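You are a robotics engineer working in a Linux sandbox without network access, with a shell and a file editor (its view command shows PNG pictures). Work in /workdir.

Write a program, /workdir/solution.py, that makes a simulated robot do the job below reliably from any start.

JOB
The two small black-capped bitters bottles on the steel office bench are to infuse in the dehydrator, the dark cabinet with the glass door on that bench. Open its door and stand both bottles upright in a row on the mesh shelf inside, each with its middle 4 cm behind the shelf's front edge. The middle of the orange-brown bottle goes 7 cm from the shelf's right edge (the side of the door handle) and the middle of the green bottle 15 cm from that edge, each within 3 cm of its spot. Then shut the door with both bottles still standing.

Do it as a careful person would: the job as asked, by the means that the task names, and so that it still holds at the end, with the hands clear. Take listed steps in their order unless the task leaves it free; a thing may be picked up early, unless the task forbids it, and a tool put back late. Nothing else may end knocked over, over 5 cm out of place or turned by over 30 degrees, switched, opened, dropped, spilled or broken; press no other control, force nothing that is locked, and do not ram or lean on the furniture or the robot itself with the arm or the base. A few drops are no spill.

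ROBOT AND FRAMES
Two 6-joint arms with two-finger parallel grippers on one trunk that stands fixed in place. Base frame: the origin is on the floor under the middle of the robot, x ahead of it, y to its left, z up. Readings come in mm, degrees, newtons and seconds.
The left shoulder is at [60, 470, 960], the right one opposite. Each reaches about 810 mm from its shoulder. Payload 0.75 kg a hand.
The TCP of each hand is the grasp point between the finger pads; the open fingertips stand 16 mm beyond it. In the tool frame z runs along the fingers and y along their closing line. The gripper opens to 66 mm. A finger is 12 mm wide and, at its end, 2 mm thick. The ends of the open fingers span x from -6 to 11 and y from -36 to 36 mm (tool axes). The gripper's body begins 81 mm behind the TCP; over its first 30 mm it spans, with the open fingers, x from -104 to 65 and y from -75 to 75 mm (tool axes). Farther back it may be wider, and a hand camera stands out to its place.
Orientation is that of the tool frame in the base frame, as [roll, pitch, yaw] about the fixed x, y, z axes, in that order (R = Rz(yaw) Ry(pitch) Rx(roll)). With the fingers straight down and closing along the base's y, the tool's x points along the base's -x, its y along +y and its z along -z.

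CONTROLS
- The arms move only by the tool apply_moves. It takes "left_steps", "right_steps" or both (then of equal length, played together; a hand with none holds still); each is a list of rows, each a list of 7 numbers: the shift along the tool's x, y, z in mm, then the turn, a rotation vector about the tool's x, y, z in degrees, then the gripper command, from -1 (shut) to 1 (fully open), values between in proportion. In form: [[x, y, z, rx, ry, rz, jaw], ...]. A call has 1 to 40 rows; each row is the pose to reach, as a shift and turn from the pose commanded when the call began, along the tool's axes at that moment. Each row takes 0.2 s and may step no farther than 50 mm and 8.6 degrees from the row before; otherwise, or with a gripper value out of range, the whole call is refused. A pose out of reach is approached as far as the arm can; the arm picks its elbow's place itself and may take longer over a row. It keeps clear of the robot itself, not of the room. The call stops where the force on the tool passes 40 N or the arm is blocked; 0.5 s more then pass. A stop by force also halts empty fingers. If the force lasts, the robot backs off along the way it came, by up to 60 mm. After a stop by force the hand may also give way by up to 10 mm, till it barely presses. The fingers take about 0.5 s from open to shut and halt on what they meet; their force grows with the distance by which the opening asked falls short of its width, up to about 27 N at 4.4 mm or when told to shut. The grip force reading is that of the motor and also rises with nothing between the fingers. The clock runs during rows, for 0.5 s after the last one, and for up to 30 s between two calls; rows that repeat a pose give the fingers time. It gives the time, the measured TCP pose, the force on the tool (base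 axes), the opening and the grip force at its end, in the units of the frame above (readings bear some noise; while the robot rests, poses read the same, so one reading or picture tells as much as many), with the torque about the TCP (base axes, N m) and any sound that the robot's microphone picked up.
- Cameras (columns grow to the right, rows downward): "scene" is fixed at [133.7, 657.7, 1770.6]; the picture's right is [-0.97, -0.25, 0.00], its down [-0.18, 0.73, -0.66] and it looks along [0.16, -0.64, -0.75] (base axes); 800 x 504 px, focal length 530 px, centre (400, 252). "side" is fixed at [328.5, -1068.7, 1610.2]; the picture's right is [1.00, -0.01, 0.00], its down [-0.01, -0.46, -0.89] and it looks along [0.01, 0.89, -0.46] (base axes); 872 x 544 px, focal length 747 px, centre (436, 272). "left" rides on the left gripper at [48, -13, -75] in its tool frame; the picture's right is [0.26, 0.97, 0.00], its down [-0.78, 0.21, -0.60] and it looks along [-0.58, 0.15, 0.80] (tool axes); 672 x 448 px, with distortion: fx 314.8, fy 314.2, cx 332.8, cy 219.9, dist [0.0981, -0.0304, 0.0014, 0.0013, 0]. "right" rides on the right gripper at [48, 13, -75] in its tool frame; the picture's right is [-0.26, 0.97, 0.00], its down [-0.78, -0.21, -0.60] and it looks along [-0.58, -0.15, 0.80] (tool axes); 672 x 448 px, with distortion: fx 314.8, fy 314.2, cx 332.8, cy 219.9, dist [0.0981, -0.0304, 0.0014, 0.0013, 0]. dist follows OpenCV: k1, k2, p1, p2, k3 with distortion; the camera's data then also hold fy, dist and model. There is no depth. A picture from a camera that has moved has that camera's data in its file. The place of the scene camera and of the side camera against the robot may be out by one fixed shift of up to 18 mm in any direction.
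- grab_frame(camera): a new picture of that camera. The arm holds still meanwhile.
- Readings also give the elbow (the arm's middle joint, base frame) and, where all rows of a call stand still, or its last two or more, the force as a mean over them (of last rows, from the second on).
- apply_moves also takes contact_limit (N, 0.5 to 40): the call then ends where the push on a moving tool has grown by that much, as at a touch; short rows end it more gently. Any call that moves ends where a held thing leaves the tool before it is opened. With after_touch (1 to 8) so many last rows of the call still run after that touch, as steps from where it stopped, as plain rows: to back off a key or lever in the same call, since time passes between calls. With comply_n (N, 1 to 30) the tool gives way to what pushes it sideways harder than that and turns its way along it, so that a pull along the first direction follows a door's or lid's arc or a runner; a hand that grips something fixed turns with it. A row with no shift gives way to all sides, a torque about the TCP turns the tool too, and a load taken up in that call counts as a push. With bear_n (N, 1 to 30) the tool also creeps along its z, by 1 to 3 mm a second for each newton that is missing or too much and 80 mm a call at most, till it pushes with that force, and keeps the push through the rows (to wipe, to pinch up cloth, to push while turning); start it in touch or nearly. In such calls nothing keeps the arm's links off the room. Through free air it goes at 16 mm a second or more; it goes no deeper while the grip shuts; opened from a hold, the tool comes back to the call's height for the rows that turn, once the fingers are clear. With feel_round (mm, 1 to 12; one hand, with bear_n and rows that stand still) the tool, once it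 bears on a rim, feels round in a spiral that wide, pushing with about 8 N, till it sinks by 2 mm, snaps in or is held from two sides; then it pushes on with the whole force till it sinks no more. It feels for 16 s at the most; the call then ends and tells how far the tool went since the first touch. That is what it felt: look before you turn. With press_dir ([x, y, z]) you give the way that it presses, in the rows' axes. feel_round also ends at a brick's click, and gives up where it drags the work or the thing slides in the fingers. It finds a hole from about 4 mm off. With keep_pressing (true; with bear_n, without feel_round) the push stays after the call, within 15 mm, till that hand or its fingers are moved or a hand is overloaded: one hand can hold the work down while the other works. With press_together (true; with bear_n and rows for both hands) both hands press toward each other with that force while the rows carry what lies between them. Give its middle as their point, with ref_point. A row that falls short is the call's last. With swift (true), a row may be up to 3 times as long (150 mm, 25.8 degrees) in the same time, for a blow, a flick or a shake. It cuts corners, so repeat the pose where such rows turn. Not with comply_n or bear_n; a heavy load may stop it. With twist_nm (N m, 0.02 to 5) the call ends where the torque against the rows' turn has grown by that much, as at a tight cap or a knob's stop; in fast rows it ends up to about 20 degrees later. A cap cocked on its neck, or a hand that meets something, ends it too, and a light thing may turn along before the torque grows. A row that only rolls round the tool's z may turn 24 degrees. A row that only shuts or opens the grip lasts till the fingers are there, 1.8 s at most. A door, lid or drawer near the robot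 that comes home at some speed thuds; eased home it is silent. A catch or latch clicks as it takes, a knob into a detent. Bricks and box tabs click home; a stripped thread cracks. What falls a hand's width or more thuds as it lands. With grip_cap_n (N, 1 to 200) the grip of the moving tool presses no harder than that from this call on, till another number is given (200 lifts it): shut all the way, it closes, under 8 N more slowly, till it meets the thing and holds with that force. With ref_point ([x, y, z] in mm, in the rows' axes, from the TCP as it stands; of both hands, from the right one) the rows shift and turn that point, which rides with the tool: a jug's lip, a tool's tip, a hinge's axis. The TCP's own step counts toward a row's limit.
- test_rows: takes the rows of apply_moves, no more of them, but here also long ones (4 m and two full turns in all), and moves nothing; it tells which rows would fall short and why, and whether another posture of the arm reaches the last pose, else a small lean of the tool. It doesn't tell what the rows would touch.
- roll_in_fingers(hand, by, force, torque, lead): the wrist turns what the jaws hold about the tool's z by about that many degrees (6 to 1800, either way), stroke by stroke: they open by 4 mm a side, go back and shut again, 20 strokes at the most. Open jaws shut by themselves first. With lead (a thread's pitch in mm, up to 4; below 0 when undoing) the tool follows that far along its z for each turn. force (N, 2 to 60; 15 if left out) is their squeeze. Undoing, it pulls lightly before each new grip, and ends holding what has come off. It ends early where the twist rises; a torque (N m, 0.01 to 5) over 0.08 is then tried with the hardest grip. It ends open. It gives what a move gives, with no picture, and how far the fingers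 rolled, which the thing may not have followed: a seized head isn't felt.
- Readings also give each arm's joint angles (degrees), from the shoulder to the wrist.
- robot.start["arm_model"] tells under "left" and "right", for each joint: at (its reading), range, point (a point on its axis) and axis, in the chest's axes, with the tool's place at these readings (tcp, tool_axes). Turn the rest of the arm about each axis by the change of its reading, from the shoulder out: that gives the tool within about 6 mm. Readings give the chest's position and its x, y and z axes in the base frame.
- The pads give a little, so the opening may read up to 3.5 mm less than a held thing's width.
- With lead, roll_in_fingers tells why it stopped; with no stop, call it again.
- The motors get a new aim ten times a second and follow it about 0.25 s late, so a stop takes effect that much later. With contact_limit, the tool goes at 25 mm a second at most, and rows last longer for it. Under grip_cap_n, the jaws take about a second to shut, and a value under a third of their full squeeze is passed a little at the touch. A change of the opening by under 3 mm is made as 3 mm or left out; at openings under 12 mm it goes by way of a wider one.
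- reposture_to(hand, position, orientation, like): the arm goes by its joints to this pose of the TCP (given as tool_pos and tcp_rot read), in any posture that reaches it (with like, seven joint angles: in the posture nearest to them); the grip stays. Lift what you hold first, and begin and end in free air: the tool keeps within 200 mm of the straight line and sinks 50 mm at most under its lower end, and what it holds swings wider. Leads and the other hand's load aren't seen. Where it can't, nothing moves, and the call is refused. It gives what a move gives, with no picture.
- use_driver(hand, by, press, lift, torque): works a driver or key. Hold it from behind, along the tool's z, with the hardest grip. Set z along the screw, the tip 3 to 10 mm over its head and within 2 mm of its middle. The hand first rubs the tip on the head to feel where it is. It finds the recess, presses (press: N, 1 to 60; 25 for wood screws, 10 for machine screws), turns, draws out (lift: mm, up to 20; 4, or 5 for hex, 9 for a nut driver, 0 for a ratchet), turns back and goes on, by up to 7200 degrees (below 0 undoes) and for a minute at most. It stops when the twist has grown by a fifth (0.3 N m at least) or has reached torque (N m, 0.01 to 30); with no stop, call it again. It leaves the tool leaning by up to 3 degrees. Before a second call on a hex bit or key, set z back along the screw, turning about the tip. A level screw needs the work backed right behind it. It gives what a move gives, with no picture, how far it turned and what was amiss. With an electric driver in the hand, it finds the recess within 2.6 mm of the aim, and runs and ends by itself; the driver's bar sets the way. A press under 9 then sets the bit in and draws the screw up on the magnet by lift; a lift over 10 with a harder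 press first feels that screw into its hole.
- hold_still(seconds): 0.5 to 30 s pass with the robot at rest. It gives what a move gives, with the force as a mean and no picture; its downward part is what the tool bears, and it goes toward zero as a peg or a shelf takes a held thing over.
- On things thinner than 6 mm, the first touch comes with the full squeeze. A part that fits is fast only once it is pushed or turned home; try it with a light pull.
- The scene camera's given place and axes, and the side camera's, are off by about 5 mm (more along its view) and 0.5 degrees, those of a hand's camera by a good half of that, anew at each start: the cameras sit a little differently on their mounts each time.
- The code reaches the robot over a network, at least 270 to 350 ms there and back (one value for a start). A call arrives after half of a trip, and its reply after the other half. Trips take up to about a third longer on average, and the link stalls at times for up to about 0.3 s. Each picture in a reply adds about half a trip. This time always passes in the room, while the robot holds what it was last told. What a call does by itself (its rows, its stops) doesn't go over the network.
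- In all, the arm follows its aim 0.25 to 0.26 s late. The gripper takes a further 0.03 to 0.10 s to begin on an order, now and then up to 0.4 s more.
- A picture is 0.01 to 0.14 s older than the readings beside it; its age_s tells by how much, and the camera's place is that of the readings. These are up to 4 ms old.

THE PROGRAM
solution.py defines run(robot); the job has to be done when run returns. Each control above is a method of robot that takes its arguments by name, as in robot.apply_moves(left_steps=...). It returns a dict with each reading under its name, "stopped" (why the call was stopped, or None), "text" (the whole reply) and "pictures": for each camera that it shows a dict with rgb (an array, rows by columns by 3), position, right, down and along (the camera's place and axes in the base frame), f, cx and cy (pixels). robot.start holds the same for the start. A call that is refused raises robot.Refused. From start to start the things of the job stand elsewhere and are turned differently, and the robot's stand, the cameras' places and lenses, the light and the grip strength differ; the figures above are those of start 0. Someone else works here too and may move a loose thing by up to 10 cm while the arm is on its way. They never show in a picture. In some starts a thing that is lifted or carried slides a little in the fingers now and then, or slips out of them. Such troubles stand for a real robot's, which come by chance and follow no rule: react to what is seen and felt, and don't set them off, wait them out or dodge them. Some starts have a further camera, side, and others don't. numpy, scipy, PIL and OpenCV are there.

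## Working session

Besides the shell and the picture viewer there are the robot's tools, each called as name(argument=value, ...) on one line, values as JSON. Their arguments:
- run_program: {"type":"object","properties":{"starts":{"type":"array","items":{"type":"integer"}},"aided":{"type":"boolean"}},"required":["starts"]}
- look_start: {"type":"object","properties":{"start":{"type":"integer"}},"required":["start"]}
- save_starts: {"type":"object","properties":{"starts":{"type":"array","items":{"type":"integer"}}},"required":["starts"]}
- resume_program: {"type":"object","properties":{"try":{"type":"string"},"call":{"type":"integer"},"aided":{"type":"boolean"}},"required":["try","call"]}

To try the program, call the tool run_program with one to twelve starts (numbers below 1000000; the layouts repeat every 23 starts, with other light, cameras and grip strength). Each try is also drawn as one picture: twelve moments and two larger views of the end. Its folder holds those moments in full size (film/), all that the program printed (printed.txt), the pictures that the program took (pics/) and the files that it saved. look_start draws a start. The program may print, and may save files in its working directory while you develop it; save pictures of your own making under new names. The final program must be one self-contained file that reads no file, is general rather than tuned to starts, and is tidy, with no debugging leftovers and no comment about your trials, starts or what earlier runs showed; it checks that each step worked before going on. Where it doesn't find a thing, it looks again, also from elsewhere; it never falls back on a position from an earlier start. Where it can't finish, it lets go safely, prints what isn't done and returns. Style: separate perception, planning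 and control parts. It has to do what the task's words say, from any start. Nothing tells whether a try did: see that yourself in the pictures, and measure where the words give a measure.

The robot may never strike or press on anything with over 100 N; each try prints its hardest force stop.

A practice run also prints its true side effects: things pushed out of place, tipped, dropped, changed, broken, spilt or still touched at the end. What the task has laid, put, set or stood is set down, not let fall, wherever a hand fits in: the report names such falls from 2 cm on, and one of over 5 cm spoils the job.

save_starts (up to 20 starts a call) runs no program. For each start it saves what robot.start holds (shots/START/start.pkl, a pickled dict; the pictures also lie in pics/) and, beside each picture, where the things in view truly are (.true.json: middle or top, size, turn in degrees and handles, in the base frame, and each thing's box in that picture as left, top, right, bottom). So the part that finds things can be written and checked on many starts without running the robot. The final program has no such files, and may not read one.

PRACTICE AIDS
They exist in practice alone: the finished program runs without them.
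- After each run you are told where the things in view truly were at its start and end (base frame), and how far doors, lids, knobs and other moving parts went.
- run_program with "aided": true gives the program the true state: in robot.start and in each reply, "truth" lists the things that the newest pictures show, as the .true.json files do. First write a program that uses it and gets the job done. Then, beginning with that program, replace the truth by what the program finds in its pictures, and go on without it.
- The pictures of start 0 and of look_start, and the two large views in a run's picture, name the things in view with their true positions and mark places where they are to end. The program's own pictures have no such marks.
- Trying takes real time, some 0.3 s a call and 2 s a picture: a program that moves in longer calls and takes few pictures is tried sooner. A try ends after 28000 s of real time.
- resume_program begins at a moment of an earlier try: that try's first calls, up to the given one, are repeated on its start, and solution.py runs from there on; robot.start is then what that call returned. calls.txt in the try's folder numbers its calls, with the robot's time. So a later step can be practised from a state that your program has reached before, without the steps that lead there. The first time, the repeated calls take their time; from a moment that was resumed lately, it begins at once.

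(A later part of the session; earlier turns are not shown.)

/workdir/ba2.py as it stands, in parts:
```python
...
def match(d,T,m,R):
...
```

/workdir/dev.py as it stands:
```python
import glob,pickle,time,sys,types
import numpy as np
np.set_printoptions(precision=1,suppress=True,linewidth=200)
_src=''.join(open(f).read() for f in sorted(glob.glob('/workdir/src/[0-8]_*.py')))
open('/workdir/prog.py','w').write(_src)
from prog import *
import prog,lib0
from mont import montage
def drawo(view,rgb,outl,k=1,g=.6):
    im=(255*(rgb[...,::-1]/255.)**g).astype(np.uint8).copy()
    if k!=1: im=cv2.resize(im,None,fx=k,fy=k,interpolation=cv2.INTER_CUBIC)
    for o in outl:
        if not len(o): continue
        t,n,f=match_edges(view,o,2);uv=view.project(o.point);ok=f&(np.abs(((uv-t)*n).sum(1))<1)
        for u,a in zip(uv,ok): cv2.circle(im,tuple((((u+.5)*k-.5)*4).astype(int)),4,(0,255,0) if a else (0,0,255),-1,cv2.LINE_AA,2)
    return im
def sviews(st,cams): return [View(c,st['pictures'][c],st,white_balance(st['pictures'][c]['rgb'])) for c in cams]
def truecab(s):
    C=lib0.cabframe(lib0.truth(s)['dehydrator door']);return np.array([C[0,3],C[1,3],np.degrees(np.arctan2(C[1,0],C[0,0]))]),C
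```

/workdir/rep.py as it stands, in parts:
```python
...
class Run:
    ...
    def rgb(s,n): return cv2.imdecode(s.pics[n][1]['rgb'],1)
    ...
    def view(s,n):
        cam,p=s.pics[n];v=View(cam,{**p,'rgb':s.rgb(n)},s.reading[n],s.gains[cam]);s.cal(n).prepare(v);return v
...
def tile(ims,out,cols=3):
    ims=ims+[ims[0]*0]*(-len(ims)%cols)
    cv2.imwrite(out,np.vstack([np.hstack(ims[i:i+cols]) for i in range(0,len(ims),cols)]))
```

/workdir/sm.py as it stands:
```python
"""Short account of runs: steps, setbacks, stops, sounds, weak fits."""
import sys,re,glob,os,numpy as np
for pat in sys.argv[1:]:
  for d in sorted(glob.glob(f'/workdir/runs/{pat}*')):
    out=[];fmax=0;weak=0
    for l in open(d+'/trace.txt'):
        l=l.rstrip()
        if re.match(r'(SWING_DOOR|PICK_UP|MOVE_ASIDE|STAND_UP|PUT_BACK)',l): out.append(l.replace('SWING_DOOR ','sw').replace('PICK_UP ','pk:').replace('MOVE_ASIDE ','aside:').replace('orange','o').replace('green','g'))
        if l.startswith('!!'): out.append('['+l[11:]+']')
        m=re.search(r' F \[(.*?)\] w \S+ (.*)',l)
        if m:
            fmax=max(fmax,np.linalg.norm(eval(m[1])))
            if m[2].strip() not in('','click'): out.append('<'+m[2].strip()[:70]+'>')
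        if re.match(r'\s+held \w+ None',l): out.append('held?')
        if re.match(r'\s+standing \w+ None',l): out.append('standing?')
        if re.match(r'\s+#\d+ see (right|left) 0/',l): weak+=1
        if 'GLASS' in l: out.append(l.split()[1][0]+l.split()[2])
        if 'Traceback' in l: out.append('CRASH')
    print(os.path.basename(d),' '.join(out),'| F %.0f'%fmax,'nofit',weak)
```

run_program(starts=[130,131,132,133,134,135,136,137,138,139,144,151])

```text
start 130: the program ran to its end; ended at 314 s after 152 calls; force stops 0; side effects: none; picture: runs/011_start130/film.png
truly, at the start (base frame, mm): dehydrator door middle [539.0, -53.0, 1034.0], turned to 0.0 degrees (shut 0.0, open 105.0); orange bitters bottle middle [396.0, -228.0, 972.0], turned -176.0 degrees; celery bitters bottle middle [483.0, -259.0, 972.0], turned -174.0 degrees; dehydrator dry key middle [531.0, -150.0, 1195.0], slid to -0.0 (shut 0.0, open 4.0); tip cup middle [457.0, 467.0, 935.0], turned 170.0 degrees; two-unit coin middle [457.0, 483.0, 905.0], turned -137.0 degrees; fifty-cent coin middle [471.0, 459.0, 905.0], turned 63.0 degrees; orange slice middle [450.0, 600.0, 903.0], turned 90.0 degrees; coin counter switch middle [574.0, 300.0, 985.0], turned to -0.0 degrees (shut 0.0, open 44.0); orange slice middle [447.0, -20.0, 903.0], turned -114.0 degrees
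truly, at the end (base frame, mm): dehydrator door middle [539.0, -53.0, 1034.0], turned to 0.0 degrees (shut 0.0, open 105.0); orange bitters bottle middle [612.0, -137.0, 1036.0], turned -173.0 degrees; celery bitters bottle middle [611.0, -50.0, 1036.0], turned -168.0 degrees; dehydrator dry key middle [531.0, -150.0, 1195.0], slid to -0.0 (shut 0.0, open 4.0); tip cup middle [457.0, 467.0, 935.0], turned 170.0 degrees; orange slice middle [447.0, -20.0, 903.0], turned -114.0 degrees; two-unit coin middle [457.0, 483.0, 905.0], turned -137.0 degrees; fifty-cent coin middle [471.0, 459.0, 905.0], turned 63.0 degrees; orange slice middle [450.0, 600.0, 903.0], turned 90.0 degrees; coin counter switch middle [574.0, 300.0, 985.0], turned to -0.0 degrees (shut 0.0, open 44.0)
truly, parts that move: dehydrator door turns from 0 (shut) to 105 (open) degrees: 0 at the start, 0 to 69.3 on the way, 0 at the end; dehydrator dry key slides from 0 (shut) to 4 (open) mm: -0 at the start, -0 to -0 on the way, -0 at the end; coin counter switch turns from 0 (shut) to 44 (open) degrees: -0 at the start, -0 to -0 on the way, -0 at the end; dehydrator tray slides from 0 (shut) to 220 (open) mm: 0 at the start, 0 to 0 on the way, 0 at the end; dehydrator fan turns from 0 (shut) to 360 (open) degrees: 0 at the start, 0 to 0 on the way, 0 at the end
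Done: both bottles stand on their spots and the door is shut.
END {'orange': array([  72.3, -252.5,   64.8]), 'green': array([  74.4, -166.5,   64.1])} calls 152 clock 313.6

start 131: the program ran to its end; ended at 229 s after 110 calls; force stops 0; side effects: none; picture: runs/011_start131/film.png
truly, at the start (base frame, mm): dehydrator door middle [539.0, -3.0, 1034.0], turned to 0.0 degrees (shut 0.0, open 105.0); orange bitters bottle middle [379.0, -220.0, 972.0], turned 85.0 degrees; celery bitters bottle middle [473.0, -244.0, 972.0], turned 96.0 degrees; dehydrator dry key middle [531.0, -100.0, 1195.0], slid to -0.0 (shut 0.0, open 4.0); tip cup middle [457.0, 499.0, 935.0], turned 170.0 degrees; two-unit coin middle [457.0, 515.0, 905.0], turned -137.0 degrees; fifty-cent coin middle [471.0, 491.0, 905.0], turned 63.0 degrees; coin counter switch middle [574.0, 350.0, 985.0], turned to -0.0 degrees (shut 0.0, open 44.0); orange slice middle [450.0, 650.0, 903.0], turned 90.0 degrees; orange slice middle [447.0, 30.0, 903.0], turned -114.0 degrees
truly, at the end (base frame, mm): dehydrator door middle [539.0, -3.0, 1034.0], turned to 0.0 degrees (shut 0.0, open 105.0); dehydrator dry key middle [531.0, -100.0, 1195.0], slid to -0.0 (shut 0.0, open 4.0); tip cup middle [457.0, 499.0, 935.0], turned 170.0 degrees; two-unit coin middle [457.0, 515.0, 905.0], turned -137.0 degrees; fifty-cent coin middle [471.0, 491.0, 905.0], turned 63.0 degrees; orange slice middle [447.0, 30.0, 903.0], turned -114.0 degrees; coin counter switch middle [574.0, 350.0, 985.0], turned to -0.0 degrees (shut 0.0, open 44.0); orange slice middle [450.0, 650.0, 903.0], turned 90.0 degrees
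truly, parts that move: dehydrator door turns from 0 (shut) to 105 (open) degrees: 0 at the start, 0 to 69.3 on the way, 0 at the end; dehydrator dry key slides from 0 (shut) to 4 (open) mm: -0 at the start, -0 to -0 on the way, -0 at the end; coin counter switch turns from 0 (shut) to 44 (open) degrees: -0 at the start, -0 to -0 on the way, -0 at the end; dehydrator tray slides from 0 (shut) to 220 (open) mm: 0 at the start, 0 to 0 on the way, 0 at the end
Done: both bottles stand on their spots and the door is shut.
END {'orange': array([  73.4, -251.8,   63.6]), 'green': array([  73. , -166.4,   64.4])} calls 110 clock 228.6

start 132: the program ran to its end; ended at 238 s after 113 calls; force stops 0; side effects: none; picture: runs/011_start132/film.png
truly, at the start (base frame, mm): dehydrator door middle [539.0, -3.0, 1034.0], turned to 0.0 degrees (shut 0.0, open 105.0); orange bitters bottle middle [390.0, -218.0, 972.0], turned 90.0 degrees; celery bitters bottle middle [480.0, -223.0, 972.0], turned 90.0 degrees; dehydrator dry key middle [531.0, -100.0, 1195.0], slid to -0.0 (shut 0.0, open 4.0); orange slice middle [447.0, 30.0, 903.0], turned -114.0 degrees; coin counter switch middle [574.0, 350.0, 985.0], turned to -0.0 degrees (shut 0.0, open 44.0)
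truly, at the end (base frame, mm): dehydrator door middle [539.0, -3.0, 1034.0], turned to 0.0 degrees (shut 0.0, open 105.0); orange bitters bottle middle [610.0, -86.0, 1036.0], turned 90.0 degrees; celery bitters bottle middle [608.0, 2.0, 1036.0], turned 98.0 degrees; dehydrator dry key middle [531.0, -100.0, 1195.0], slid to -0.0 (shut 0.0, open 4.0); tip cup middle [457.0, 472.0, 935.0], turned 170.0 degrees; orange slice middle [447.0, 30.0, 903.0], turned -114.0 degrees; orange slice middle [450.0, 650.0, 903.0], turned 90.0 degrees; coin counter switch middle [574.0, 350.0, 985.0], turned to -0.0 degrees (shut 0.0, open 44.0)
truly, parts that move: dehydrator door turns from 0 (shut) to 105 (open) degrees: 0 at the start, 0 to 64.2 on the way, 0 at the end; dehydrator dry key slides from 0 (shut) to 4 (open) mm: -0 at the start, -0 to -0 on the way, -0 at the end; coin counter switch turns from 0 (shut) to 44 (open) degrees: -0 at the start, -0 to -0 on the way, -0 at the end; dehydrator tray slides from 0 (shut) to 220 (open) mm: 0 at the start, 0 to 0 on the way, 0 at the end
Done: both bottles stand on their spots and the door is shut.
END {'orange': array([  72.4, -252.4,   64.3]), 'green': array([  73.7, -164. ,   64.2])} calls 113 clock 236.9

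start 133: the program ran to its end; ended at 245 s after 113 calls; force stops 0; side effects: none; picture: runs/011_start133/film.png
truly, at the start (base frame, mm): dehydrator door middle [539.0, -103.0, 1034.0], turned to 0.0 degrees (shut 0.0, open 105.0); orange bitters bottle middle [390.0, -331.0, 972.0], turned 90.0 degrees; celery bitters bottle middle [504.0, -314.0, 972.0], turned 82.0 degrees; dehydrator dry key middle [531.0, -200.0, 1195.0], slid to -0.0 (shut 0.0, open 4.0); tip cup middle [457.0, 359.0, 935.0], turned 170.0 degrees; orange slice middle [450.0, 550.0, 903.0], turned 90.0 degrees; orange slice middle [447.0, -70.0, 903.0], turned -114.0 degrees; coin counter switch middle [574.0, 250.0, 985.0], turned to -0.0 degrees (shut 0.0, open 44.0); date label printer print key middle [687.0, 630.0, 1014.0], slid to -0.0 (shut 0.0, open 4.0)
truly, at the end (base frame, mm): dehydrator door middle [539.0, -103.0, 1034.0], turned to -0.0 degrees (shut 0.0, open 105.0); orange bitters bottle middle [610.0, -187.0, 1036.0], turned 93.0 degrees; celery bitters bottle middle [611.0, -99.0, 1036.0], turned 89.0 degrees; dehydrator dry key middle [531.0, -200.0, 1195.0], slid to -0.0 (shut 0.0, open 4.0); tip cup middle [457.0, 359.0, 935.0], turned 170.0 degrees; orange slice middle [450.0, 550.0, 903.0], turned 90.0 degrees; orange slice middle [447.0, -70.0, 903.0], turned -114.0 degrees; coin counter switch middle [574.0, 250.0, 985.0], turned to -0.0 degrees (shut 0.0, open 44.0); date label printer print key middle [687.0, 630.0, 1014.0], slid to -0.0 (shut 0.0, open 4.0)
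truly, parts that move: dehydrator door turns from 0 (shut) to 105 (open) degrees: 0 at the start, 0 to 69.2 on the way, -0 at the end; dehydrator dry key slides from 0 (shut) to 4 (open) mm: -0 at the start, -0 to -0 on the way, -0 at the end; coin counter switch turns from 0 (shut) to 44 (open) degrees: -0 at the start, -0 to -0 on the way, -0 at the end; date label printer print key slides from 0 (shut) to 4 (open) mm: -0 at the start, -0 to -0 on the way, -0 at the end; dehydrator fan turns from 0 (shut) to 360 (open) degrees: 0 at the start, 0 to 0 on the way, 0 at the end; dehydrator tray slides from 0 (shut) to 220 (open) mm: 0 at the start, 0 to 0 on the way, -0 at the end
Done: both bottles stand on their spots and the door is shut.
END {'orange': array([  71.2, -252.1,   64.3]), 'green': array([  87.1, -160.8,   62.6])} calls 113 clock 244.6

start 134: the program ran to its end; ended at 256 s after 127 calls; force stops 0; side effects: none; picture: runs/011_start134/film.png
truly, at the start (base frame, mm): dehydrator door middle [489.0, -52.0, 1034.0], turned to 0.0 degrees (shut 0.0, open 105.0); orange bitters bottle middle [340.0, -229.0, 972.0], turned 90.0 degrees; celery bitters bottle middle [437.0, -260.0, 972.0], turned -80.0 degrees; dehydrator dry key middle [481.0, -150.0, 1195.0], slid to -0.0 (shut 0.0, open 4.0); tip cup middle [407.0, 461.0, 935.0], turned 170.0 degrees; one-unit coin middle [393.0, 453.0, 905.0], turned -46.0 degrees; two-unit coin middle [407.0, 477.0, 905.0], turned -137.0 degrees; fifty-cent coin middle [421.0, 453.0, 905.0], turned 63.0 degrees; orange slice middle [400.0, 600.0, 903.0], turned 90.0 degrees; coin counter switch middle [523.0, 300.0, 985.0], turned to -0.0 degrees (shut 0.0, open 44.0); orange slice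 middle [397.0, -20.0, 903.0], turned -114.0 degrees; date label printer print key middle [637.0, 680.0, 1014.0], slid to -0.0 (shut 0.0, open 4.0)
truly, at the end (base frame, mm): dehydrator door middle [489.0, -52.0, 1034.0], turned to 0.0 degrees (shut 0.0, open 105.0); celery bitters bottle middle [559.0, -50.0, 1036.0], turned -80.0 degrees; tip cup middle [407.0, 461.0, 935.0], turned 170.0 degrees; one-unit coin middle [393.0, 453.0, 905.0], turned -46.0 degrees; two-unit coin middle [407.0, 477.0, 905.0], turned -137.0 degrees; dehydrator dry key middle [481.0, -150.0, 1195.0], slid to -0.0 (shut 0.0, open 4.0); fifty-cent coin middle [421.0, 453.0, 905.0], turned 63.0 degrees; orange slice middle [400.0, 600.0, 903.0], turned 90.0 degrees; orange slice middle [397.0, -20.0, 903.0], turned -114.0 degrees; coin counter switch middle [523.0, 300.0, 985.0], turned to -0.0 degrees (shut 0.0, open 44.0); date label printer print key middle [637.0, 680.0, 1014.0], slid to -0.0 (shut 0.0, open 4.0)
truly, parts that move: dehydrator door turns from 0 (shut) to 105 (open) degrees: 0 at the start, 0 to 69.9 on the way, 0 at the end; dehydrator dry key slides from 0 (shut) to 4 (open) mm: -0 at the start, -0 to -0 on the way, -0 at the end; coin counter switch turns from 0 (shut) to 44 (open) degrees: -0 at the start, -0 to -0 on the way, -0 at the end; date label printer print key slides from 0 (shut) to 4 (open) mm: -0 at the start, -0 to -0 on the way, -0 at the end; dehydrator tray slides from 0 (shut) to 220 (open) mm: 0 at the start, 0 to 0 on the way, 0 at the end
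Done: both bottles stand on their spots and the door is shut.
END {'orange': array([  73.3, -253.4,   64. ]), 'green': array([  74.3, -165.3,   63.9])} calls 127 clock 255.1

start 135: the program ran to its end; ended at 224 s after 111 calls; force stops 0; side effects: none; picture: runs/011_start135/film.png
truly, at the start (base frame, mm): dehydrator door middle [539.0, -3.0, 1034.0], turned to 0.0 degrees (shut 0.0, open 105.0); orange bitters bottle middle [390.0, -199.0, 972.0], turned 90.0 degrees; celery bitters bottle middle [482.0, -232.0, 972.0], turned 79.0 degrees; dehydrator dry key middle [531.0, -100.0, 1195.0], slid to -0.0 (shut 0.0, open 4.0); tip cup middle [457.0, 491.0, 935.0], turned 170.0 degrees; two-unit coin middle [457.0, 507.0, 905.0], turned -137.0 degrees; fifty-cent coin middle [471.0, 483.0, 905.0], turned 63.0 degrees; coin counter switch middle [574.0, 350.0, 985.0], turned to -0.0 degrees (shut 0.0, open 44.0); orange slice middle [450.0, 650.0, 903.0], turned 90.0 degrees; orange slice middle [447.0, 30.0, 903.0], turned -114.0 degrees
truly, at the end (base frame, mm): dehydrator door middle [539.0, -3.0, 1034.0], turned to -0.0 degrees (shut 0.0, open 105.0); orange bitters bottle middle [608.0, -89.0, 1036.0], turned 87.0 degrees; celery bitters bottle middle [608.0, 1.0, 1036.0], turned 84.0 degrees; dehydrator dry key middle [531.0, -100.0, 1195.0], slid to -0.0 (shut 0.0, open 4.0); tip cup middle [457.0, 491.0, 935.0], turned 170.0 degrees; two-unit coin middle [457.0, 507.0, 905.0], turned -137.0 degrees; fifty-cent coin middle [471.0, 483.0, 905.0], turned 63.0 degrees; orange slice middle [447.0, 30.0, 903.0], turned -114.0 degrees; coin counter switch middle [574.0, 350.0, 985.0], turned to -0.0 degrees (shut 0.0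, open 44.0); orange slice middle [450.0, 650.0, 903.0], turned 90.0 degrees
truly, parts that move: dehydrator door turns from 0 (shut) to 105 (open) degrees: 0 at the start, 0 to 66.1 on the way, -0 at the end; dehydrator dry key slides from 0 (shut) to 4 (open) mm: -0 at the start, -0 to -0 on the way, -0 at the end; coin counter switch turns from 0 (shut) to 44 (open) degrees: -0 at the start, -0 to -0 on the way, -0 at the end; dehydrator fan turns from 0 (shut) to 360 (open) degrees: 0 at the start, 0 to 0 on the way, 0 at the end; dehydrator tray slides from 0 (shut) to 220 (open) mm: 0 at the start, 0 to 0.1 on the way, 0.1 at the end
Done: both bottles stand on their spots and the door is shut.
END {'orange': array([  74.1, -253.6,   63.9]), 'green': array([  72.4, -164.4,   64.5])} calls 111 clock 223.0

start 136: the program ran to its end; ended at 236 s after 117 calls; force stops 0; side effects: none; picture: runs/011_start136/film.png
truly, at the start (base frame, mm): dehydrator door middle [489.0, -53.0, 1034.0], turned to 0.0 degrees (shut 0.0, open 105.0); orange bitters bottle middle [346.0, -275.0, 972.0], turned -1.0 degrees; celery bitters bottle middle [430.0, -261.0, 972.0], turned 90.0 degrees; dehydrator dry key middle [481.0, -150.0, 1195.0], slid to -0.0 (shut 0.0, open 4.0); tip cup middle [407.0, 434.0, 935.0], turned 170.0 degrees; one-unit coin middle [393.0, 426.0, 905.0], turned -46.0 degrees; two-unit coin middle [407.0, 450.0, 905.0], turned -137.0 degrees; fifty-cent coin middle [421.0, 426.0, 905.0], turned 63.0 degrees; orange slice middle [400.0, 600.0, 903.0], turned 90.0 degrees; coin counter switch middle [524.0, 300.0, 985.0], turned to -0.0 degrees (shut 0.0, open 44.0); orange slice middle [397.0, -20.0, 903.0], turned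 -114.0 degrees; date label printer print key middle [637.0, 680.0, 1014.0], slid to -0.0 (shut 0.0, open 4.0)
truly, at the end (base frame, mm): dehydrator door middle [489.0, -53.0, 1034.0], turned to 0.0 degrees (shut 0.0, open 105.0); orange bitters bottle middle [563.0, -138.0, 1036.0], turned 2.0 degrees; celery bitters bottle middle [563.0, -50.0, 1036.0], turned 95.0 degrees; tip cup middle [407.0, 434.0, 935.0], turned 170.0 degrees; one-unit coin middle [393.0, 426.0, 905.0], turned -46.0 degrees; two-unit coin middle [407.0, 450.0, 905.0], turned -137.0 degrees; dehydrator dry key middle [481.0, -150.0, 1195.0], slid to -0.0 (shut 0.0, open 4.0); fifty-cent coin middle [421.0, 426.0, 905.0], turned 63.0 degrees; orange slice middle [400.0, 600.0, 903.0], turned 90.0 degrees; orange slice middle [397.0, -20.0, 903.0], turned -114.0 degrees; coin counter switch middle [524.0, 300.0, 985.0], turned to -0.0 degrees (shut 0.0, open 44.0); date label printer print key middle [637.0, 680.0, 1014.0], slid to -0.0 (shut 0.0, open 4.0)
truly, parts that move: dehydrator door turns from 0 (shut) to 105 (open) degrees: 0 at the start, 0 to 68.6 on the way, 0 at the end; dehydrator dry key slides from 0 (shut) to 4 (open) mm: -0 at the start, -0 to -0 on the way, -0 at the end; coin counter switch turns from 0 (shut) to 44 (open) degrees: -0 at the start, -0 to -0 on the way, -0 at the end; date label printer print key slides from 0 (shut) to 4 (open) mm: -0 at the start, -0 to -0 on the way, -0 at the end; dehydrator tray slides from 0 (shut) to 220 (open) mm: 0 at the start, 0 to 0 on the way, 0 at the end; dehydrator fan turns from 0 (shut) to 360 (open) degrees: 0 at the start, 0 to 0 on the way, 0 at the end
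Done: both bottles stand on their spots and the door is shut.
END {'orange': array([  73.1, -252.4,   64.8]), 'green': array([  69.4, -166.2,   65.5])} calls 117 clock 235.6

start 137: the program ran to its end; ended at 237 s after 113 calls; force stops 0; side effects: none; picture: runs/011_start137/film.png
truly, at the start (base frame, mm): dehydrator door middle [489.0, -53.0, 1034.0], turned to 0.0 degrees (shut 0.0, open 105.0); orange bitters bottle middle [340.0, -280.0, 972.0], turned 90.0 degrees; celery bitters bottle middle [430.0, -285.0, 972.0], turned 90.0 degrees; dehydrator dry key middle [481.0, -150.0, 1195.0], slid to -0.0 (shut 0.0, open 4.0); tip cup middle [407.0, 410.0, 935.0], turned 170.0 degrees; one-unit coin middle [393.0, 402.0, 905.0], turned -46.0 degrees; two-unit coin middle [407.0, 426.0, 905.0], turned -137.0 degrees; fifty-cent coin middle [421.0, 402.0, 905.0], turned 63.0 degrees; orange slice middle [400.0, 600.0, 903.0], turned 90.0 degrees; coin counter switch middle [524.0, 300.0, 985.0], turned to -0.0 degrees (shut 0.0, open 44.0); orange slice middle [397.0, -20.0, 903.0], turned -114.0 degrees; date label printer print key middle [637.0, 680.0, 1014.0], slid to -0.0 (shut 0.0, open 4.0)
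truly, at the end (base frame, mm): dehydrator door middle [489.0, -53.0, 1034.0], turned to -0.0 degrees (shut 0.0, open 105.0); orange bitters bottle middle [560.0, -136.0, 1036.0], turned 93.0 degrees; celery bitters bottle middle [562.0, -49.0, 1036.0], turned 89.0 degrees; tip cup middle [407.0, 410.0, 935.0], turned 170.0 degrees; one-unit coin middle [393.0, 402.0, 905.0], turned -46.0 degrees; two-unit coin middle [407.0, 426.0, 905.0], turned -137.0 degrees; dehydrator dry key middle [481.0, -150.0, 1195.0], slid to -0.0 (shut 0.0, open 4.0); fifty-cent coin middle [421.0, 402.0, 905.0], turned 63.0 degrees; orange slice middle [400.0, 600.0, 903.0], turned 90.0 degrees; orange slice middle [397.0, -20.0, 903.0], turned -114.0 degrees; date label printer print key middle [637.0, 680.0, 1014.0], slid to -0.0 (shut 0.0, open 4.0)
truly, parts that move: dehydrator door turns from 0 (shut) to 105 (open) degrees: 0 at the start, 0 to 70 on the way, -0 at the end; dehydrator dry key slides from 0 (shut) to 4 (open) mm: -0 at the start, -0 to -0 on the way, -0 at the end; coin counter switch turns from 0 (shut) to 44 (open) degrees: -0 at the start, -0 to -0 on the way, -0 at the end; date label printer print key slides from 0 (shut) to 4 (open) mm: -0 at the start, -0 to -0 on the way, -0 at the end; dehydrator fan turns from 0 (shut) to 360 (open) degrees: 0 at the start, 0 to 0 on the way, 0 at the end; dehydrator tray slides from 0 (shut) to 220 (open) mm: 0 at the start, 0 to 0 on the way, -0 at the end
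Done: both bottles stand on their spots and the door is shut.
END {'orange': array([  70.4, -251.7,   64.7]), 'green': array([  74.7, -164.7,   63.8])} calls 113 clock 236.5

start 138: the program ran to its end; ended at 256 s after 120 calls; force stops 0; side effects: none; picture: runs/011_start138/film.png
truly, at the start (base frame, mm): dehydrator door middle [539.0, -53.0, 1034.0], turned to 0.0 degrees (shut 0.0, open 105.0); orange bitters bottle middle [390.0, -260.0, 972.0], turned 90.0 degrees; celery bitters bottle middle [498.0, -264.0, 972.0], turned 11.0 degrees; dehydrator dry key middle [531.0, -150.0, 1195.0], slid to -0.0 (shut 0.0, open 4.0); tip cup middle [457.0, 430.0, 935.0], turned 170.0 degrees; two-unit coin middle [457.0, 446.0, 905.0], turned -137.0 degrees; fifty-cent coin middle [471.0, 422.0, 905.0], turned 63.0 degrees; orange slice middle [450.0, 600.0, 903.0], turned 90.0 degrees; orange slice middle [447.0, -20.0, 903.0], turned -114.0 degrees; coin counter switch middle [574.0, 300.0, 985.0], turned to -0.0 degrees (shut 0.0, open 44.0)
truly, at the end (base frame, mm): dehydrator door middle [539.0, -53.0, 1034.0], turned to 0.0 degrees (shut 0.0, open 105.0); dehydrator dry key middle [531.0, -150.0, 1195.0], slid to -0.0 (shut 0.0, open 4.0); tip cup middle [457.0, 430.0, 935.0], turned 170.0 degrees; two-unit coin middle [457.0, 446.0, 905.0], turned -137.0 degrees; fifty-cent coin middle [471.0, 422.0, 905.0], turned 63.0 degrees; orange slice middle [447.0, -20.0, 903.0], turned -114.0 degrees; orange slice middle [450.0, 600.0, 903.0], turned 90.0 degrees; coin counter switch middle [574.0, 300.0, 985.0], turned to -0.0 degrees (shut 0.0, open 44.0)
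truly, parts that move: dehydrator door turns from 0 (shut) to 105 (open) degrees: 0 at the start, 0 to 69.3 on the way, 0 at the end; dehydrator dry key slides from 0 (shut) to 4 (open) mm: -0 at the start, -0 to -0 on the way, -0 at the end; coin counter switch turns from 0 (shut) to 44 (open) degrees: -0 at the start, -0 to -0 on the way, -0 at the end; dehydrator tray slides from 0 (shut) to 220 (open) mm: 0 at the start, 0 to 0 on the way, 0 at the end
Setback: the orange bottle has slid in the fingers.
Done: both bottles stand on their spots and the door is shut.
END {'orange': array([  75.2, -255.5,   64.1]), 'green': array([  75.7, -164.6,   63.9])} calls 120 clock 255.1

start 139: the program ran to its end; ended at 309 s after 150 calls; force stops 0; side effects: none; picture: runs/011_start139/film.png
truly, at the start (base frame, mm): dehydrator door middle [489.0, -53.0, 1034.0], turned to 0.0 degrees (shut 0.0, open 105.0); orange bitters bottle middle [340.0, -224.0, 972.0], turned 90.0 degrees; celery bitters bottle middle [458.0, -239.0, 972.0], turned 99.0 degrees; dehydrator dry key middle [481.0, -150.0, 1195.0], slid to -0.0 (shut 0.0, open 4.0); tip cup middle [407.0, 466.0, 935.0], turned 170.0 degrees; one-unit coin middle [393.0, 458.0, 905.0], turned -46.0 degrees; two-unit coin middle [407.0, 482.0, 905.0], turned -137.0 degrees; fifty-cent coin middle [421.0, 458.0, 905.0], turned 63.0 degrees; orange slice middle [400.0, 600.0, 903.0], turned 90.0 degrees; coin counter switch middle [524.0, 300.0, 985.0], turned to -0.0 degrees (shut 0.0, open 44.0); orange slice middle [397.0, -20.0, 903.0], turned -114.0 degrees; date label printer print key middle [637.0, 680.0, 1014.0], slid to -0.0 (shut 0.0, open 4.0)
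truly, at the end (base frame, mm): dehydrator door middle [489.0, -53.0, 1034.0], turned to 0.0 degrees (shut 0.0, open 105.0); tip cup middle [407.0, 466.0, 935.0], turned 170.0 degrees; one-unit coin middle [393.0, 458.0, 905.0], turned -46.0 degrees; dehydrator dry key middle [481.0, -150.0, 1195.0], slid to -0.0 (shut 0.0, open 4.0); two-unit coin middle [407.0, 482.0, 905.0], turned -137.0 degrees; fifty-cent coin middle [421.0, 458.0, 905.0], turned 63.0 degrees; orange slice middle [400.0, 600.0, 903.0], turned 90.0 degrees; orange slice middle [397.0, -20.0, 903.0], turned -114.0 degrees; coin counter switch middle [524.0, 300.0, 985.0], turned to -0.0 degrees (shut 0.0, open 44.0); date label printer print key middle [637.0, 680.0, 1014.0], slid to -0.0 (shut 0.0, open 4.0)
truly, parts that move: dehydrator door turns from 0 (shut) to 105 (open) degrees: 0 at the start, 0 to 69.2 on the way, 0 at the end; dehydrator dry key slides from 0 (shut) to 4 (open) mm: -0 at the start, -0 to -0 on the way, -0 at the end; coin counter switch turns from 0 (shut) to 44 (open) degrees: -0 at the start, -0 to -0 on the way, -0 at the end; date label printer print key slides from 0 (shut) to 4 (open) mm: -0 at the start, -0 to -0 on the way, -0 at the end; dehydrator tray slides from 0 (shut) to 220 (open) mm: 0 at the start, 0 to 0 on the way, 0 at the end
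Done: both bottles stand on their spots and the door is shut.
END {'orange': array([  69.2, -253.9,   64.7]), 'green': array([  77.2, -166.2,   63.5])} calls 150 clock 308.0

start 144: the program ran to its end; ended at 397 s after 182 calls; force stops 0; side effects: none; picture: runs/011_start144/film.png
truly, at the start (base frame, mm): dehydrator door middle [521.0, -171.0, 1034.0], turned to 0.0 degrees (shut 0.0, open 105.0); orange bitters bottle middle [283.0, -175.0, 972.0], turned 141.0 degrees; celery bitters bottle middle [357.0, -284.0, 972.0], turned -141.0 degrees; dehydrator dry key middle [446.0, -234.0, 1195.0], slid to -0.0 (shut 0.0, open 4.0); orange slice middle [479.0, -83.0, 903.0], turned -159.0 degrees; dehydrator tray middle [638.0, -285.0, 963.0], slid to 0.0 (shut 0.0, open 220.0)
truly, at the end (base frame, mm): dehydrator door middle [521.0, -171.0, 1034.0], turned to 0.0 degrees (shut 0.0, open 105.0); orange bitters bottle middle [508.0, -283.0, 1036.0], turned 111.0 degrees; dehydrator dry key middle [446.0, -234.0, 1195.0], slid to -0.0 (shut 0.0, open 4.0); orange slice middle [479.0, -83.0, 903.0], turned -159.0 degrees; dehydrator tray middle [638.0, -285.0, 963.0], slid to 0.0 (shut 0.0, open 220.0)
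truly, parts that move: dehydrator door turns from 0 (shut) to 105 (open) degrees: 0 at the start, 0 to 65 on the way, 0 at the end; dehydrator dry key slides from 0 (shut) to 4 (open) mm: -0 at the start, -0 to -0 on the way, -0 at the end; dehydrator tray slides from 0 (shut) to 220 (open) mm: 0 at the start, 0 to 0 on the way, 0 at the end; coin counter switch turns from 0 (shut) to 44 (open) degrees: -0 at the start, -0 to -0 on the way, -0 at the end; dehydrator fan turns from 0 (shut) to 360 (open) degrees: 0 at the start, 0 to 0 on the way, 0 at the end
Done: both bottles stand on their spots and the door is shut.
END {'orange': array([  75.3, -255.8,   64.6]), 'green': array([  76. , -165.6,   64.2])} calls 182 clock 395.9

start 151: the program ran to its end; ended at 309 s after 140 calls; force stops 0; side effects: none; picture: runs/011_start151/film.png
truly, at the start (base frame, mm): dehydrator door middle [489.0, 147.0, 1034.0], turned to 0.0 degrees (shut 0.0, open 105.0); orange bitters bottle middle [332.0, -49.0, 972.0], turned 176.0 degrees; celery bitters bottle middle [448.0, -55.0, 972.0], turned 91.0 degrees; dehydrator dry key middle [481.0, 50.0, 1195.0], slid to -0.0 (shut 0.0, open 4.0); orange slice middle [397.0, 180.0, 903.0], turned -114.0 degrees; dehydrator tray middle [652.0, 150.0, 963.0], slid to 0.0 (shut 0.0, open 220.0)
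truly, at the end (base frame, mm): dehydrator door middle [489.0, 147.0, 1034.0], turned to 0.0 degrees (shut 0.0, open 105.0); orange bitters bottle middle [560.0, 63.0, 1036.0], turned 176.0 degrees; celery bitters bottle middle [559.0, 150.0, 1036.0], turned 105.0 degrees; dehydrator dry key middle [481.0, 50.0, 1195.0], slid to -0.0 (shut 0.0, open 4.0); orange slice middle [397.0, 180.0, 903.0], turned -114.0 degrees
truly, parts that move: dehydrator door turns from 0 (shut) to 105 (open) degrees: 0 at the start, 0 to 100 on the way, 0 at the end; dehydrator dry key slides from 0 (shut) to 4 (open) mm: -0 at the start, -0 to -0 on the way, -0 at the end; dehydrator tray slides from 0 (shut) to 220 (open) mm: 0 at the start, 0 to 0 on the way, 0 at the end; coin counter switch turns from 0 (shut) to 44 (open) degrees: -0 at the start, -0 to -0 on the way, -0 at the end; dehydrator fan turns from 0 (shut) to 360 (open) degrees: 0 at the start, 0 to 0 on the way, 0 at the end
Done: both bottles stand on their spots and the door is shut.
END {'orange': array([  71.4, -252.8,   64.4]), 'green': array([  73.2, -165.1,   63.7])} calls 140 clock 308.1
```

```bash
cd /workdir && python sm.py 011; cat runs/011*/trace.txt | grep -o "trim \[[^]]*\]" | sed 's/trim //; s/[][]//g' | python -c "
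import sys,numpy as np
a=np.abs(np.loadtxt(sys.stdin));print(np.percentile(a,[50,95,100],axis=0).round(1))"; for r in 010 011; do cat runs/$r*/trace.txt | grep -o "miss \[[^]]*\]" | sed 's/miss //; s/[][]//g' | python -c "
import sys,numpy as np
a=np.linalg.norm(np.loadtxt(sys.stdin)[:,:3],axis=1);print(len(a),np.percentile(a,[50,75,90]).round(1))"; done
```

```text
011_start130 aside:o pk:o aside:g pk:g sw70 pk:o pk:g sw0 o0.83 g0.44 | F 11 nofit 27
011_start131 sw70 pk:o pk:g sw0 o0.62 g0.46 | F 7 nofit 18
011_start132 sw65 pk:o pk:g sw0 o0.58 g0.39 | F 18 nofit 20
011_start133 sw70 pk:o pk:g sw0 o0.82 g0.41 | F 13 nofit 22
011_start134 aside:o pk:o sw70 pk:o pk:g sw0 o0.83 g0.52 | F 14 nofit 24
011_start135 sw65 pk:o pk:g sw0 o0.83 g0.54 | F 15 nofit 20
011_start136 sw70 pk:o pk:g sw0 o0.73 g0.44 | F 3 nofit 22
011_start137 sw70 pk:o pk:g sw0 o0.82 g0.44 | F 9 nofit 20
011_start138 sw70 pk:o [the orange bottle has slid in the fingers] PUT_BACK pk:o pk:g sw0 o0.55 g0.53 | F 16 nofit 23
011_start139 aside:o pk:o aside:g pk:g sw70 pk:o pk:g sw0 o0.78 g0.7 | F 10 nofit 26
011_start144 aside:o pk:o aside:g pk:g sw65 sw65 pk:o pk:g sw0 sw0 o0.78 g0.33 | F 25 nofit 21
011_start151 aside:g pk:g sw100 pk:o pk:g sw0 o0.82 g0.45 | F 27 nofit 20
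[[0.1 1.  0.4 0.2 0.2 0.2]
 [0.3 1.4 0.8 0.6 0.4 0.5]
 [1.  1.7 1.2 0.8 0.7 1.4]]
713 [2.1 3.8 7.9]
684 [2.1 3.5 6.6]
```

```bash
cd /workdir && grep -n "SETBACK" -B8 runs/011_start138/trace.txt | grep "held\|BRING" | cut -c1-200; grep -n "SHUT_DOOR" -B14 runs/011_start133/trace.txt | grep -v "miss" | cut -c1-160; python - <<'E'
import re,glob,numpy as np
# every slide of more than 3 mm: which leg, and how high the bottle was
for f in sorted(glob.glob('/workdir/runs/0[01][7-9,0-9]*/trace.txt')):
    leg=0;z=0;out=[]
    for l in open(f):
        if l.startswith('PICK_UP'): leg=0;z=0
        m=re.match(r'BRING \[(.*?)\]',l)
        if m: leg+=1;z=float(m[1].split()[2])
        m=re.search(r"held \w+ .*'by', array\(\[(.*?)\]",l)
        if m and leg:
            d=np.array(m[1].split(','),float)
            if abs(d[2])>3.2: out.append(f'leg{leg}/z{z:.0f}:{d[2]:.0f}')
    if out and '007_start3' not in f: print(f.split('/')[3],*out)
E
```

```text
66-    held orange (array([-145.6, -375.6,   -0.2]), array([ 0., -0.]), 'by', array([0.8, 0.3, 0.2]), 'tool', array([ 0.4,  0. , -1.7])) [0.64, 0.69, 0.7, 0.71, 0.18, 0.33]
67-BRING [-145.6 -375.6   18.   -10. ] 8.0
71-    held orange (array([-140.8, -375.9,    0.2]), array([-0.4, -0.2]), 'by', array([  3.3,  -1.3, -20.7]), 'tool', array([21.3, -1. , -3.9])) [0.66, 0.75]
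202-  #91 t=192 r n=18 way [ -51.3 -178.4  193.4    8.1  -16.9] lag [0.1, -2.98, -0.48, 0.76, -0.0, -0.6] trim [-0.   1.   0.9 -0.3  0.1  0.6] F [11.7, 12.5, -5
204-LOCATE ('orange', 'green')
205-  #92 see scene 172/286 door 69.4
206-    spot scene orange False False
207-    spot scene green False False
208-  #93 see side 173/299 door 69.5
209-    spot side orange False False
210-    spot side green False (array([  87.1, -160.8,   62.6]), array([0., 0., 1.]))
211-  #94 t=199 r n=10 way [-141.5 -252.5  248.8   -0.    34.9] lag [-0.33, -2.05, -1.4, 0.39, 0.19, -0.54] trim [-0.   0.9  0.6  0.1 -0.   0.2] F [-1.0, -0.8, 
213-  #95 jaw 66 -> 65.9 way [-141.5 -253.1  249.9   -0.3   34.9]  
214-  #96 see right 64/85 door 69.3 [-0.3  0.3  0.1] [ 0.3 -0.  -0.2 -1.  -1.   1.2]
215-    spot right orange False (array([  71.2, -252.1,   64.3]), array([0., 0., 1.]))
216:SHUT_DOOR
008_start9 leg1/z18:-20
009_start102 leg3/z19:-4
009_start103 leg1/z18:-21 leg3/z18:-6
010_start116 leg1/z18:-17
010_start122 leg5/z97:-4 leg2/z19:-18
011_start138 leg1/z18:-21
```

```bash
cd /workdir && sed -n '1,23p' runs/010_start117/trace.txt | grep -v "miss\|lag" | cut -c1-150; echo; grep -n "spot.*green\|see scene\|see side" runs/010_start114/trace.txt | sed -n '1,22p' | cut -c1-130
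```

```text
  #3 see scene 180/246 door -0.0
    spot scene orange False (array([-144. , -374.4,   -0.2]), array([0., 0., 1.]))
    spot scene green False (array([ -48.6, -385.2,   -0.2]), array([0., 0., 1.]))
PARK left
  #5 see right 122/151 door 0.0 [ -3.8   0.5 -12.7] [ 0.   0.3  0.2  3.9  0.2 -0.4]
  #7 see right 87/107 door 0.0 [-1.7 -4.   3.3] [-0.2  0.3 -0.2  4.3 -0.9 -2.1]
choose right 70 19s
OPEN_DOOR
LOCATE ['orange', 'green']
  #8 see scene 135/200 door 0.0
    spot scene orange False False
    spot scene green False False
  #9 see side 30/76 door 0.1
    spot side orange False (array([-148.7, -333.3,    0.7]), array([0., 0., 1.]))
    spot side green False (array([ -54.6, -342.3,    0.5]), array([0., 0., 1.]))
MOVE_ASIDE orange
MOVE orange [array([-147., -369.,    0.]), array([-147., -399.,    0.]), array([-123., -411.,    0.]), array([-123., -381.,    0.])]
PICK_UP orange
  #10 jaw 66 -> 66.0 way [-199.6 -278.1  259.5   19.4   34.2]  

1:  #3 see scene 185/263 door -0.0
3:    spot scene green False (array([ -54.7, -398.7,    0.2]), array([0., 0., 1.]))
14:  #8 see scene 180/267 door -0.0
16:    spot scene green False (array([ -55. , -399.3,    0.1]), array([0., 0., 1.]))
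26:  #14 see scene 174/249 door 0.0
28:    spot scene green False False
29:  #15 see side 121/156 door 0.0
31:    spot side green False (array([ -57.7, -402.4,    0.3]), array([0., 0., 1.]))
47:  #25 see scene 222/342 door 68.5
49:  #26 see scene 223/342 door 68.5
51:    spot scene green False (array([ -56.6, -398.6,    0.4]), array([0., 0., 1.]))
120:  #56 see scene 205/336 door 68.5
122:    spot scene green False False
123:  #57 see side 172/262 door 68.5
125:    spot side green False (array([ -82.7, -407.2,    0.2]), array([0., 0., 1.]))
138:  #64 see scene 211/342 door 68.5
139:  #65 see side 238/330 door 68.5
140:    spot right green False False
141:    spot scene green False (array([ -56.6, -398.7,    0.3]), array([0., 0., 1.]))
147:  #67 see scene 211/342 door 68.5
149:    spot scene green False (array([ -56.5, -398.9,    0.2]), array([0., 0., 1.]))
150:  #68 see side 233/331 door 68.5
```

```bash
cd /workdir && cat > t29.py <<'E'
"""Fixed-camera sightings against the next hand-camera one."""
import re,glob,sys,numpy as np
E={'scene':[],'side':[]}
for f in sorted(sum((glob.glob(f'/workdir/runs/{p}*/trace.txt') for p in sys.argv[1:]),[])):
    pend={'orange':[],'green':[]};n=0
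    for l in open(f):
        m=re.match(r'\s+#(\d+) see \w+ (\S+)',l)
        if m: n,sup=m[1],m[2]
        m=re.match(r'\s+spot (scene|side) (\w+) \w+ \(array\(\[(.*?)\]',l)
        if m: pend[m[2]].append((m[1],n,sup,np.array(m[3].split(','),float)))
        m=re.match(r'\s+held (\w+) \(array\(\[(.*?)\]',l)
        if m:
            for cam,k,s,p in pend[m[1]]:
                e=np.linalg.norm((p-np.array(m[2].split(','),float))[:2]);E[cam].append(e)
                if e>10: print(f.split('/')[3],cam,k,s,m[1],round(e))
            pend[m[1]]=[]
for c in E: print(c,len(E[c]),np.percentile(E[c],[50,90,99]).round(1))
E
python t29.py 009 010 011; python - <<'E'
from rep import *
ims=[]
for d,n in (('010_start114',57),('010_start117',9)):
    r=Run(d);v=r.view(n);im=r.rgb(n)[...,::-1].copy()
    ims.append(cv2.resize(im,(654,408),interpolation=cv2.INTER_AREA))
tile(ims,'v/a.png',2)
E
```

```text
009_start105 scene 3 78/164 green 11
009_start105 scene 8 77/155 green 11
009_start108 scene 3 0/193 orange 14
009_start108 scene 25 105/233 orange 11
009_start108 scene 3 0/193 green 11
010_start114 side 57 172/262 green 28
010_start117 side 9 30/76 orange 42
010_start117 side 9 30/76 green 45
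010_start117 side 23 25/55 green 11
scene 259 [ 2.5  5.5 11.4]
side 63 [ 3.5  7.9 42.9]
```

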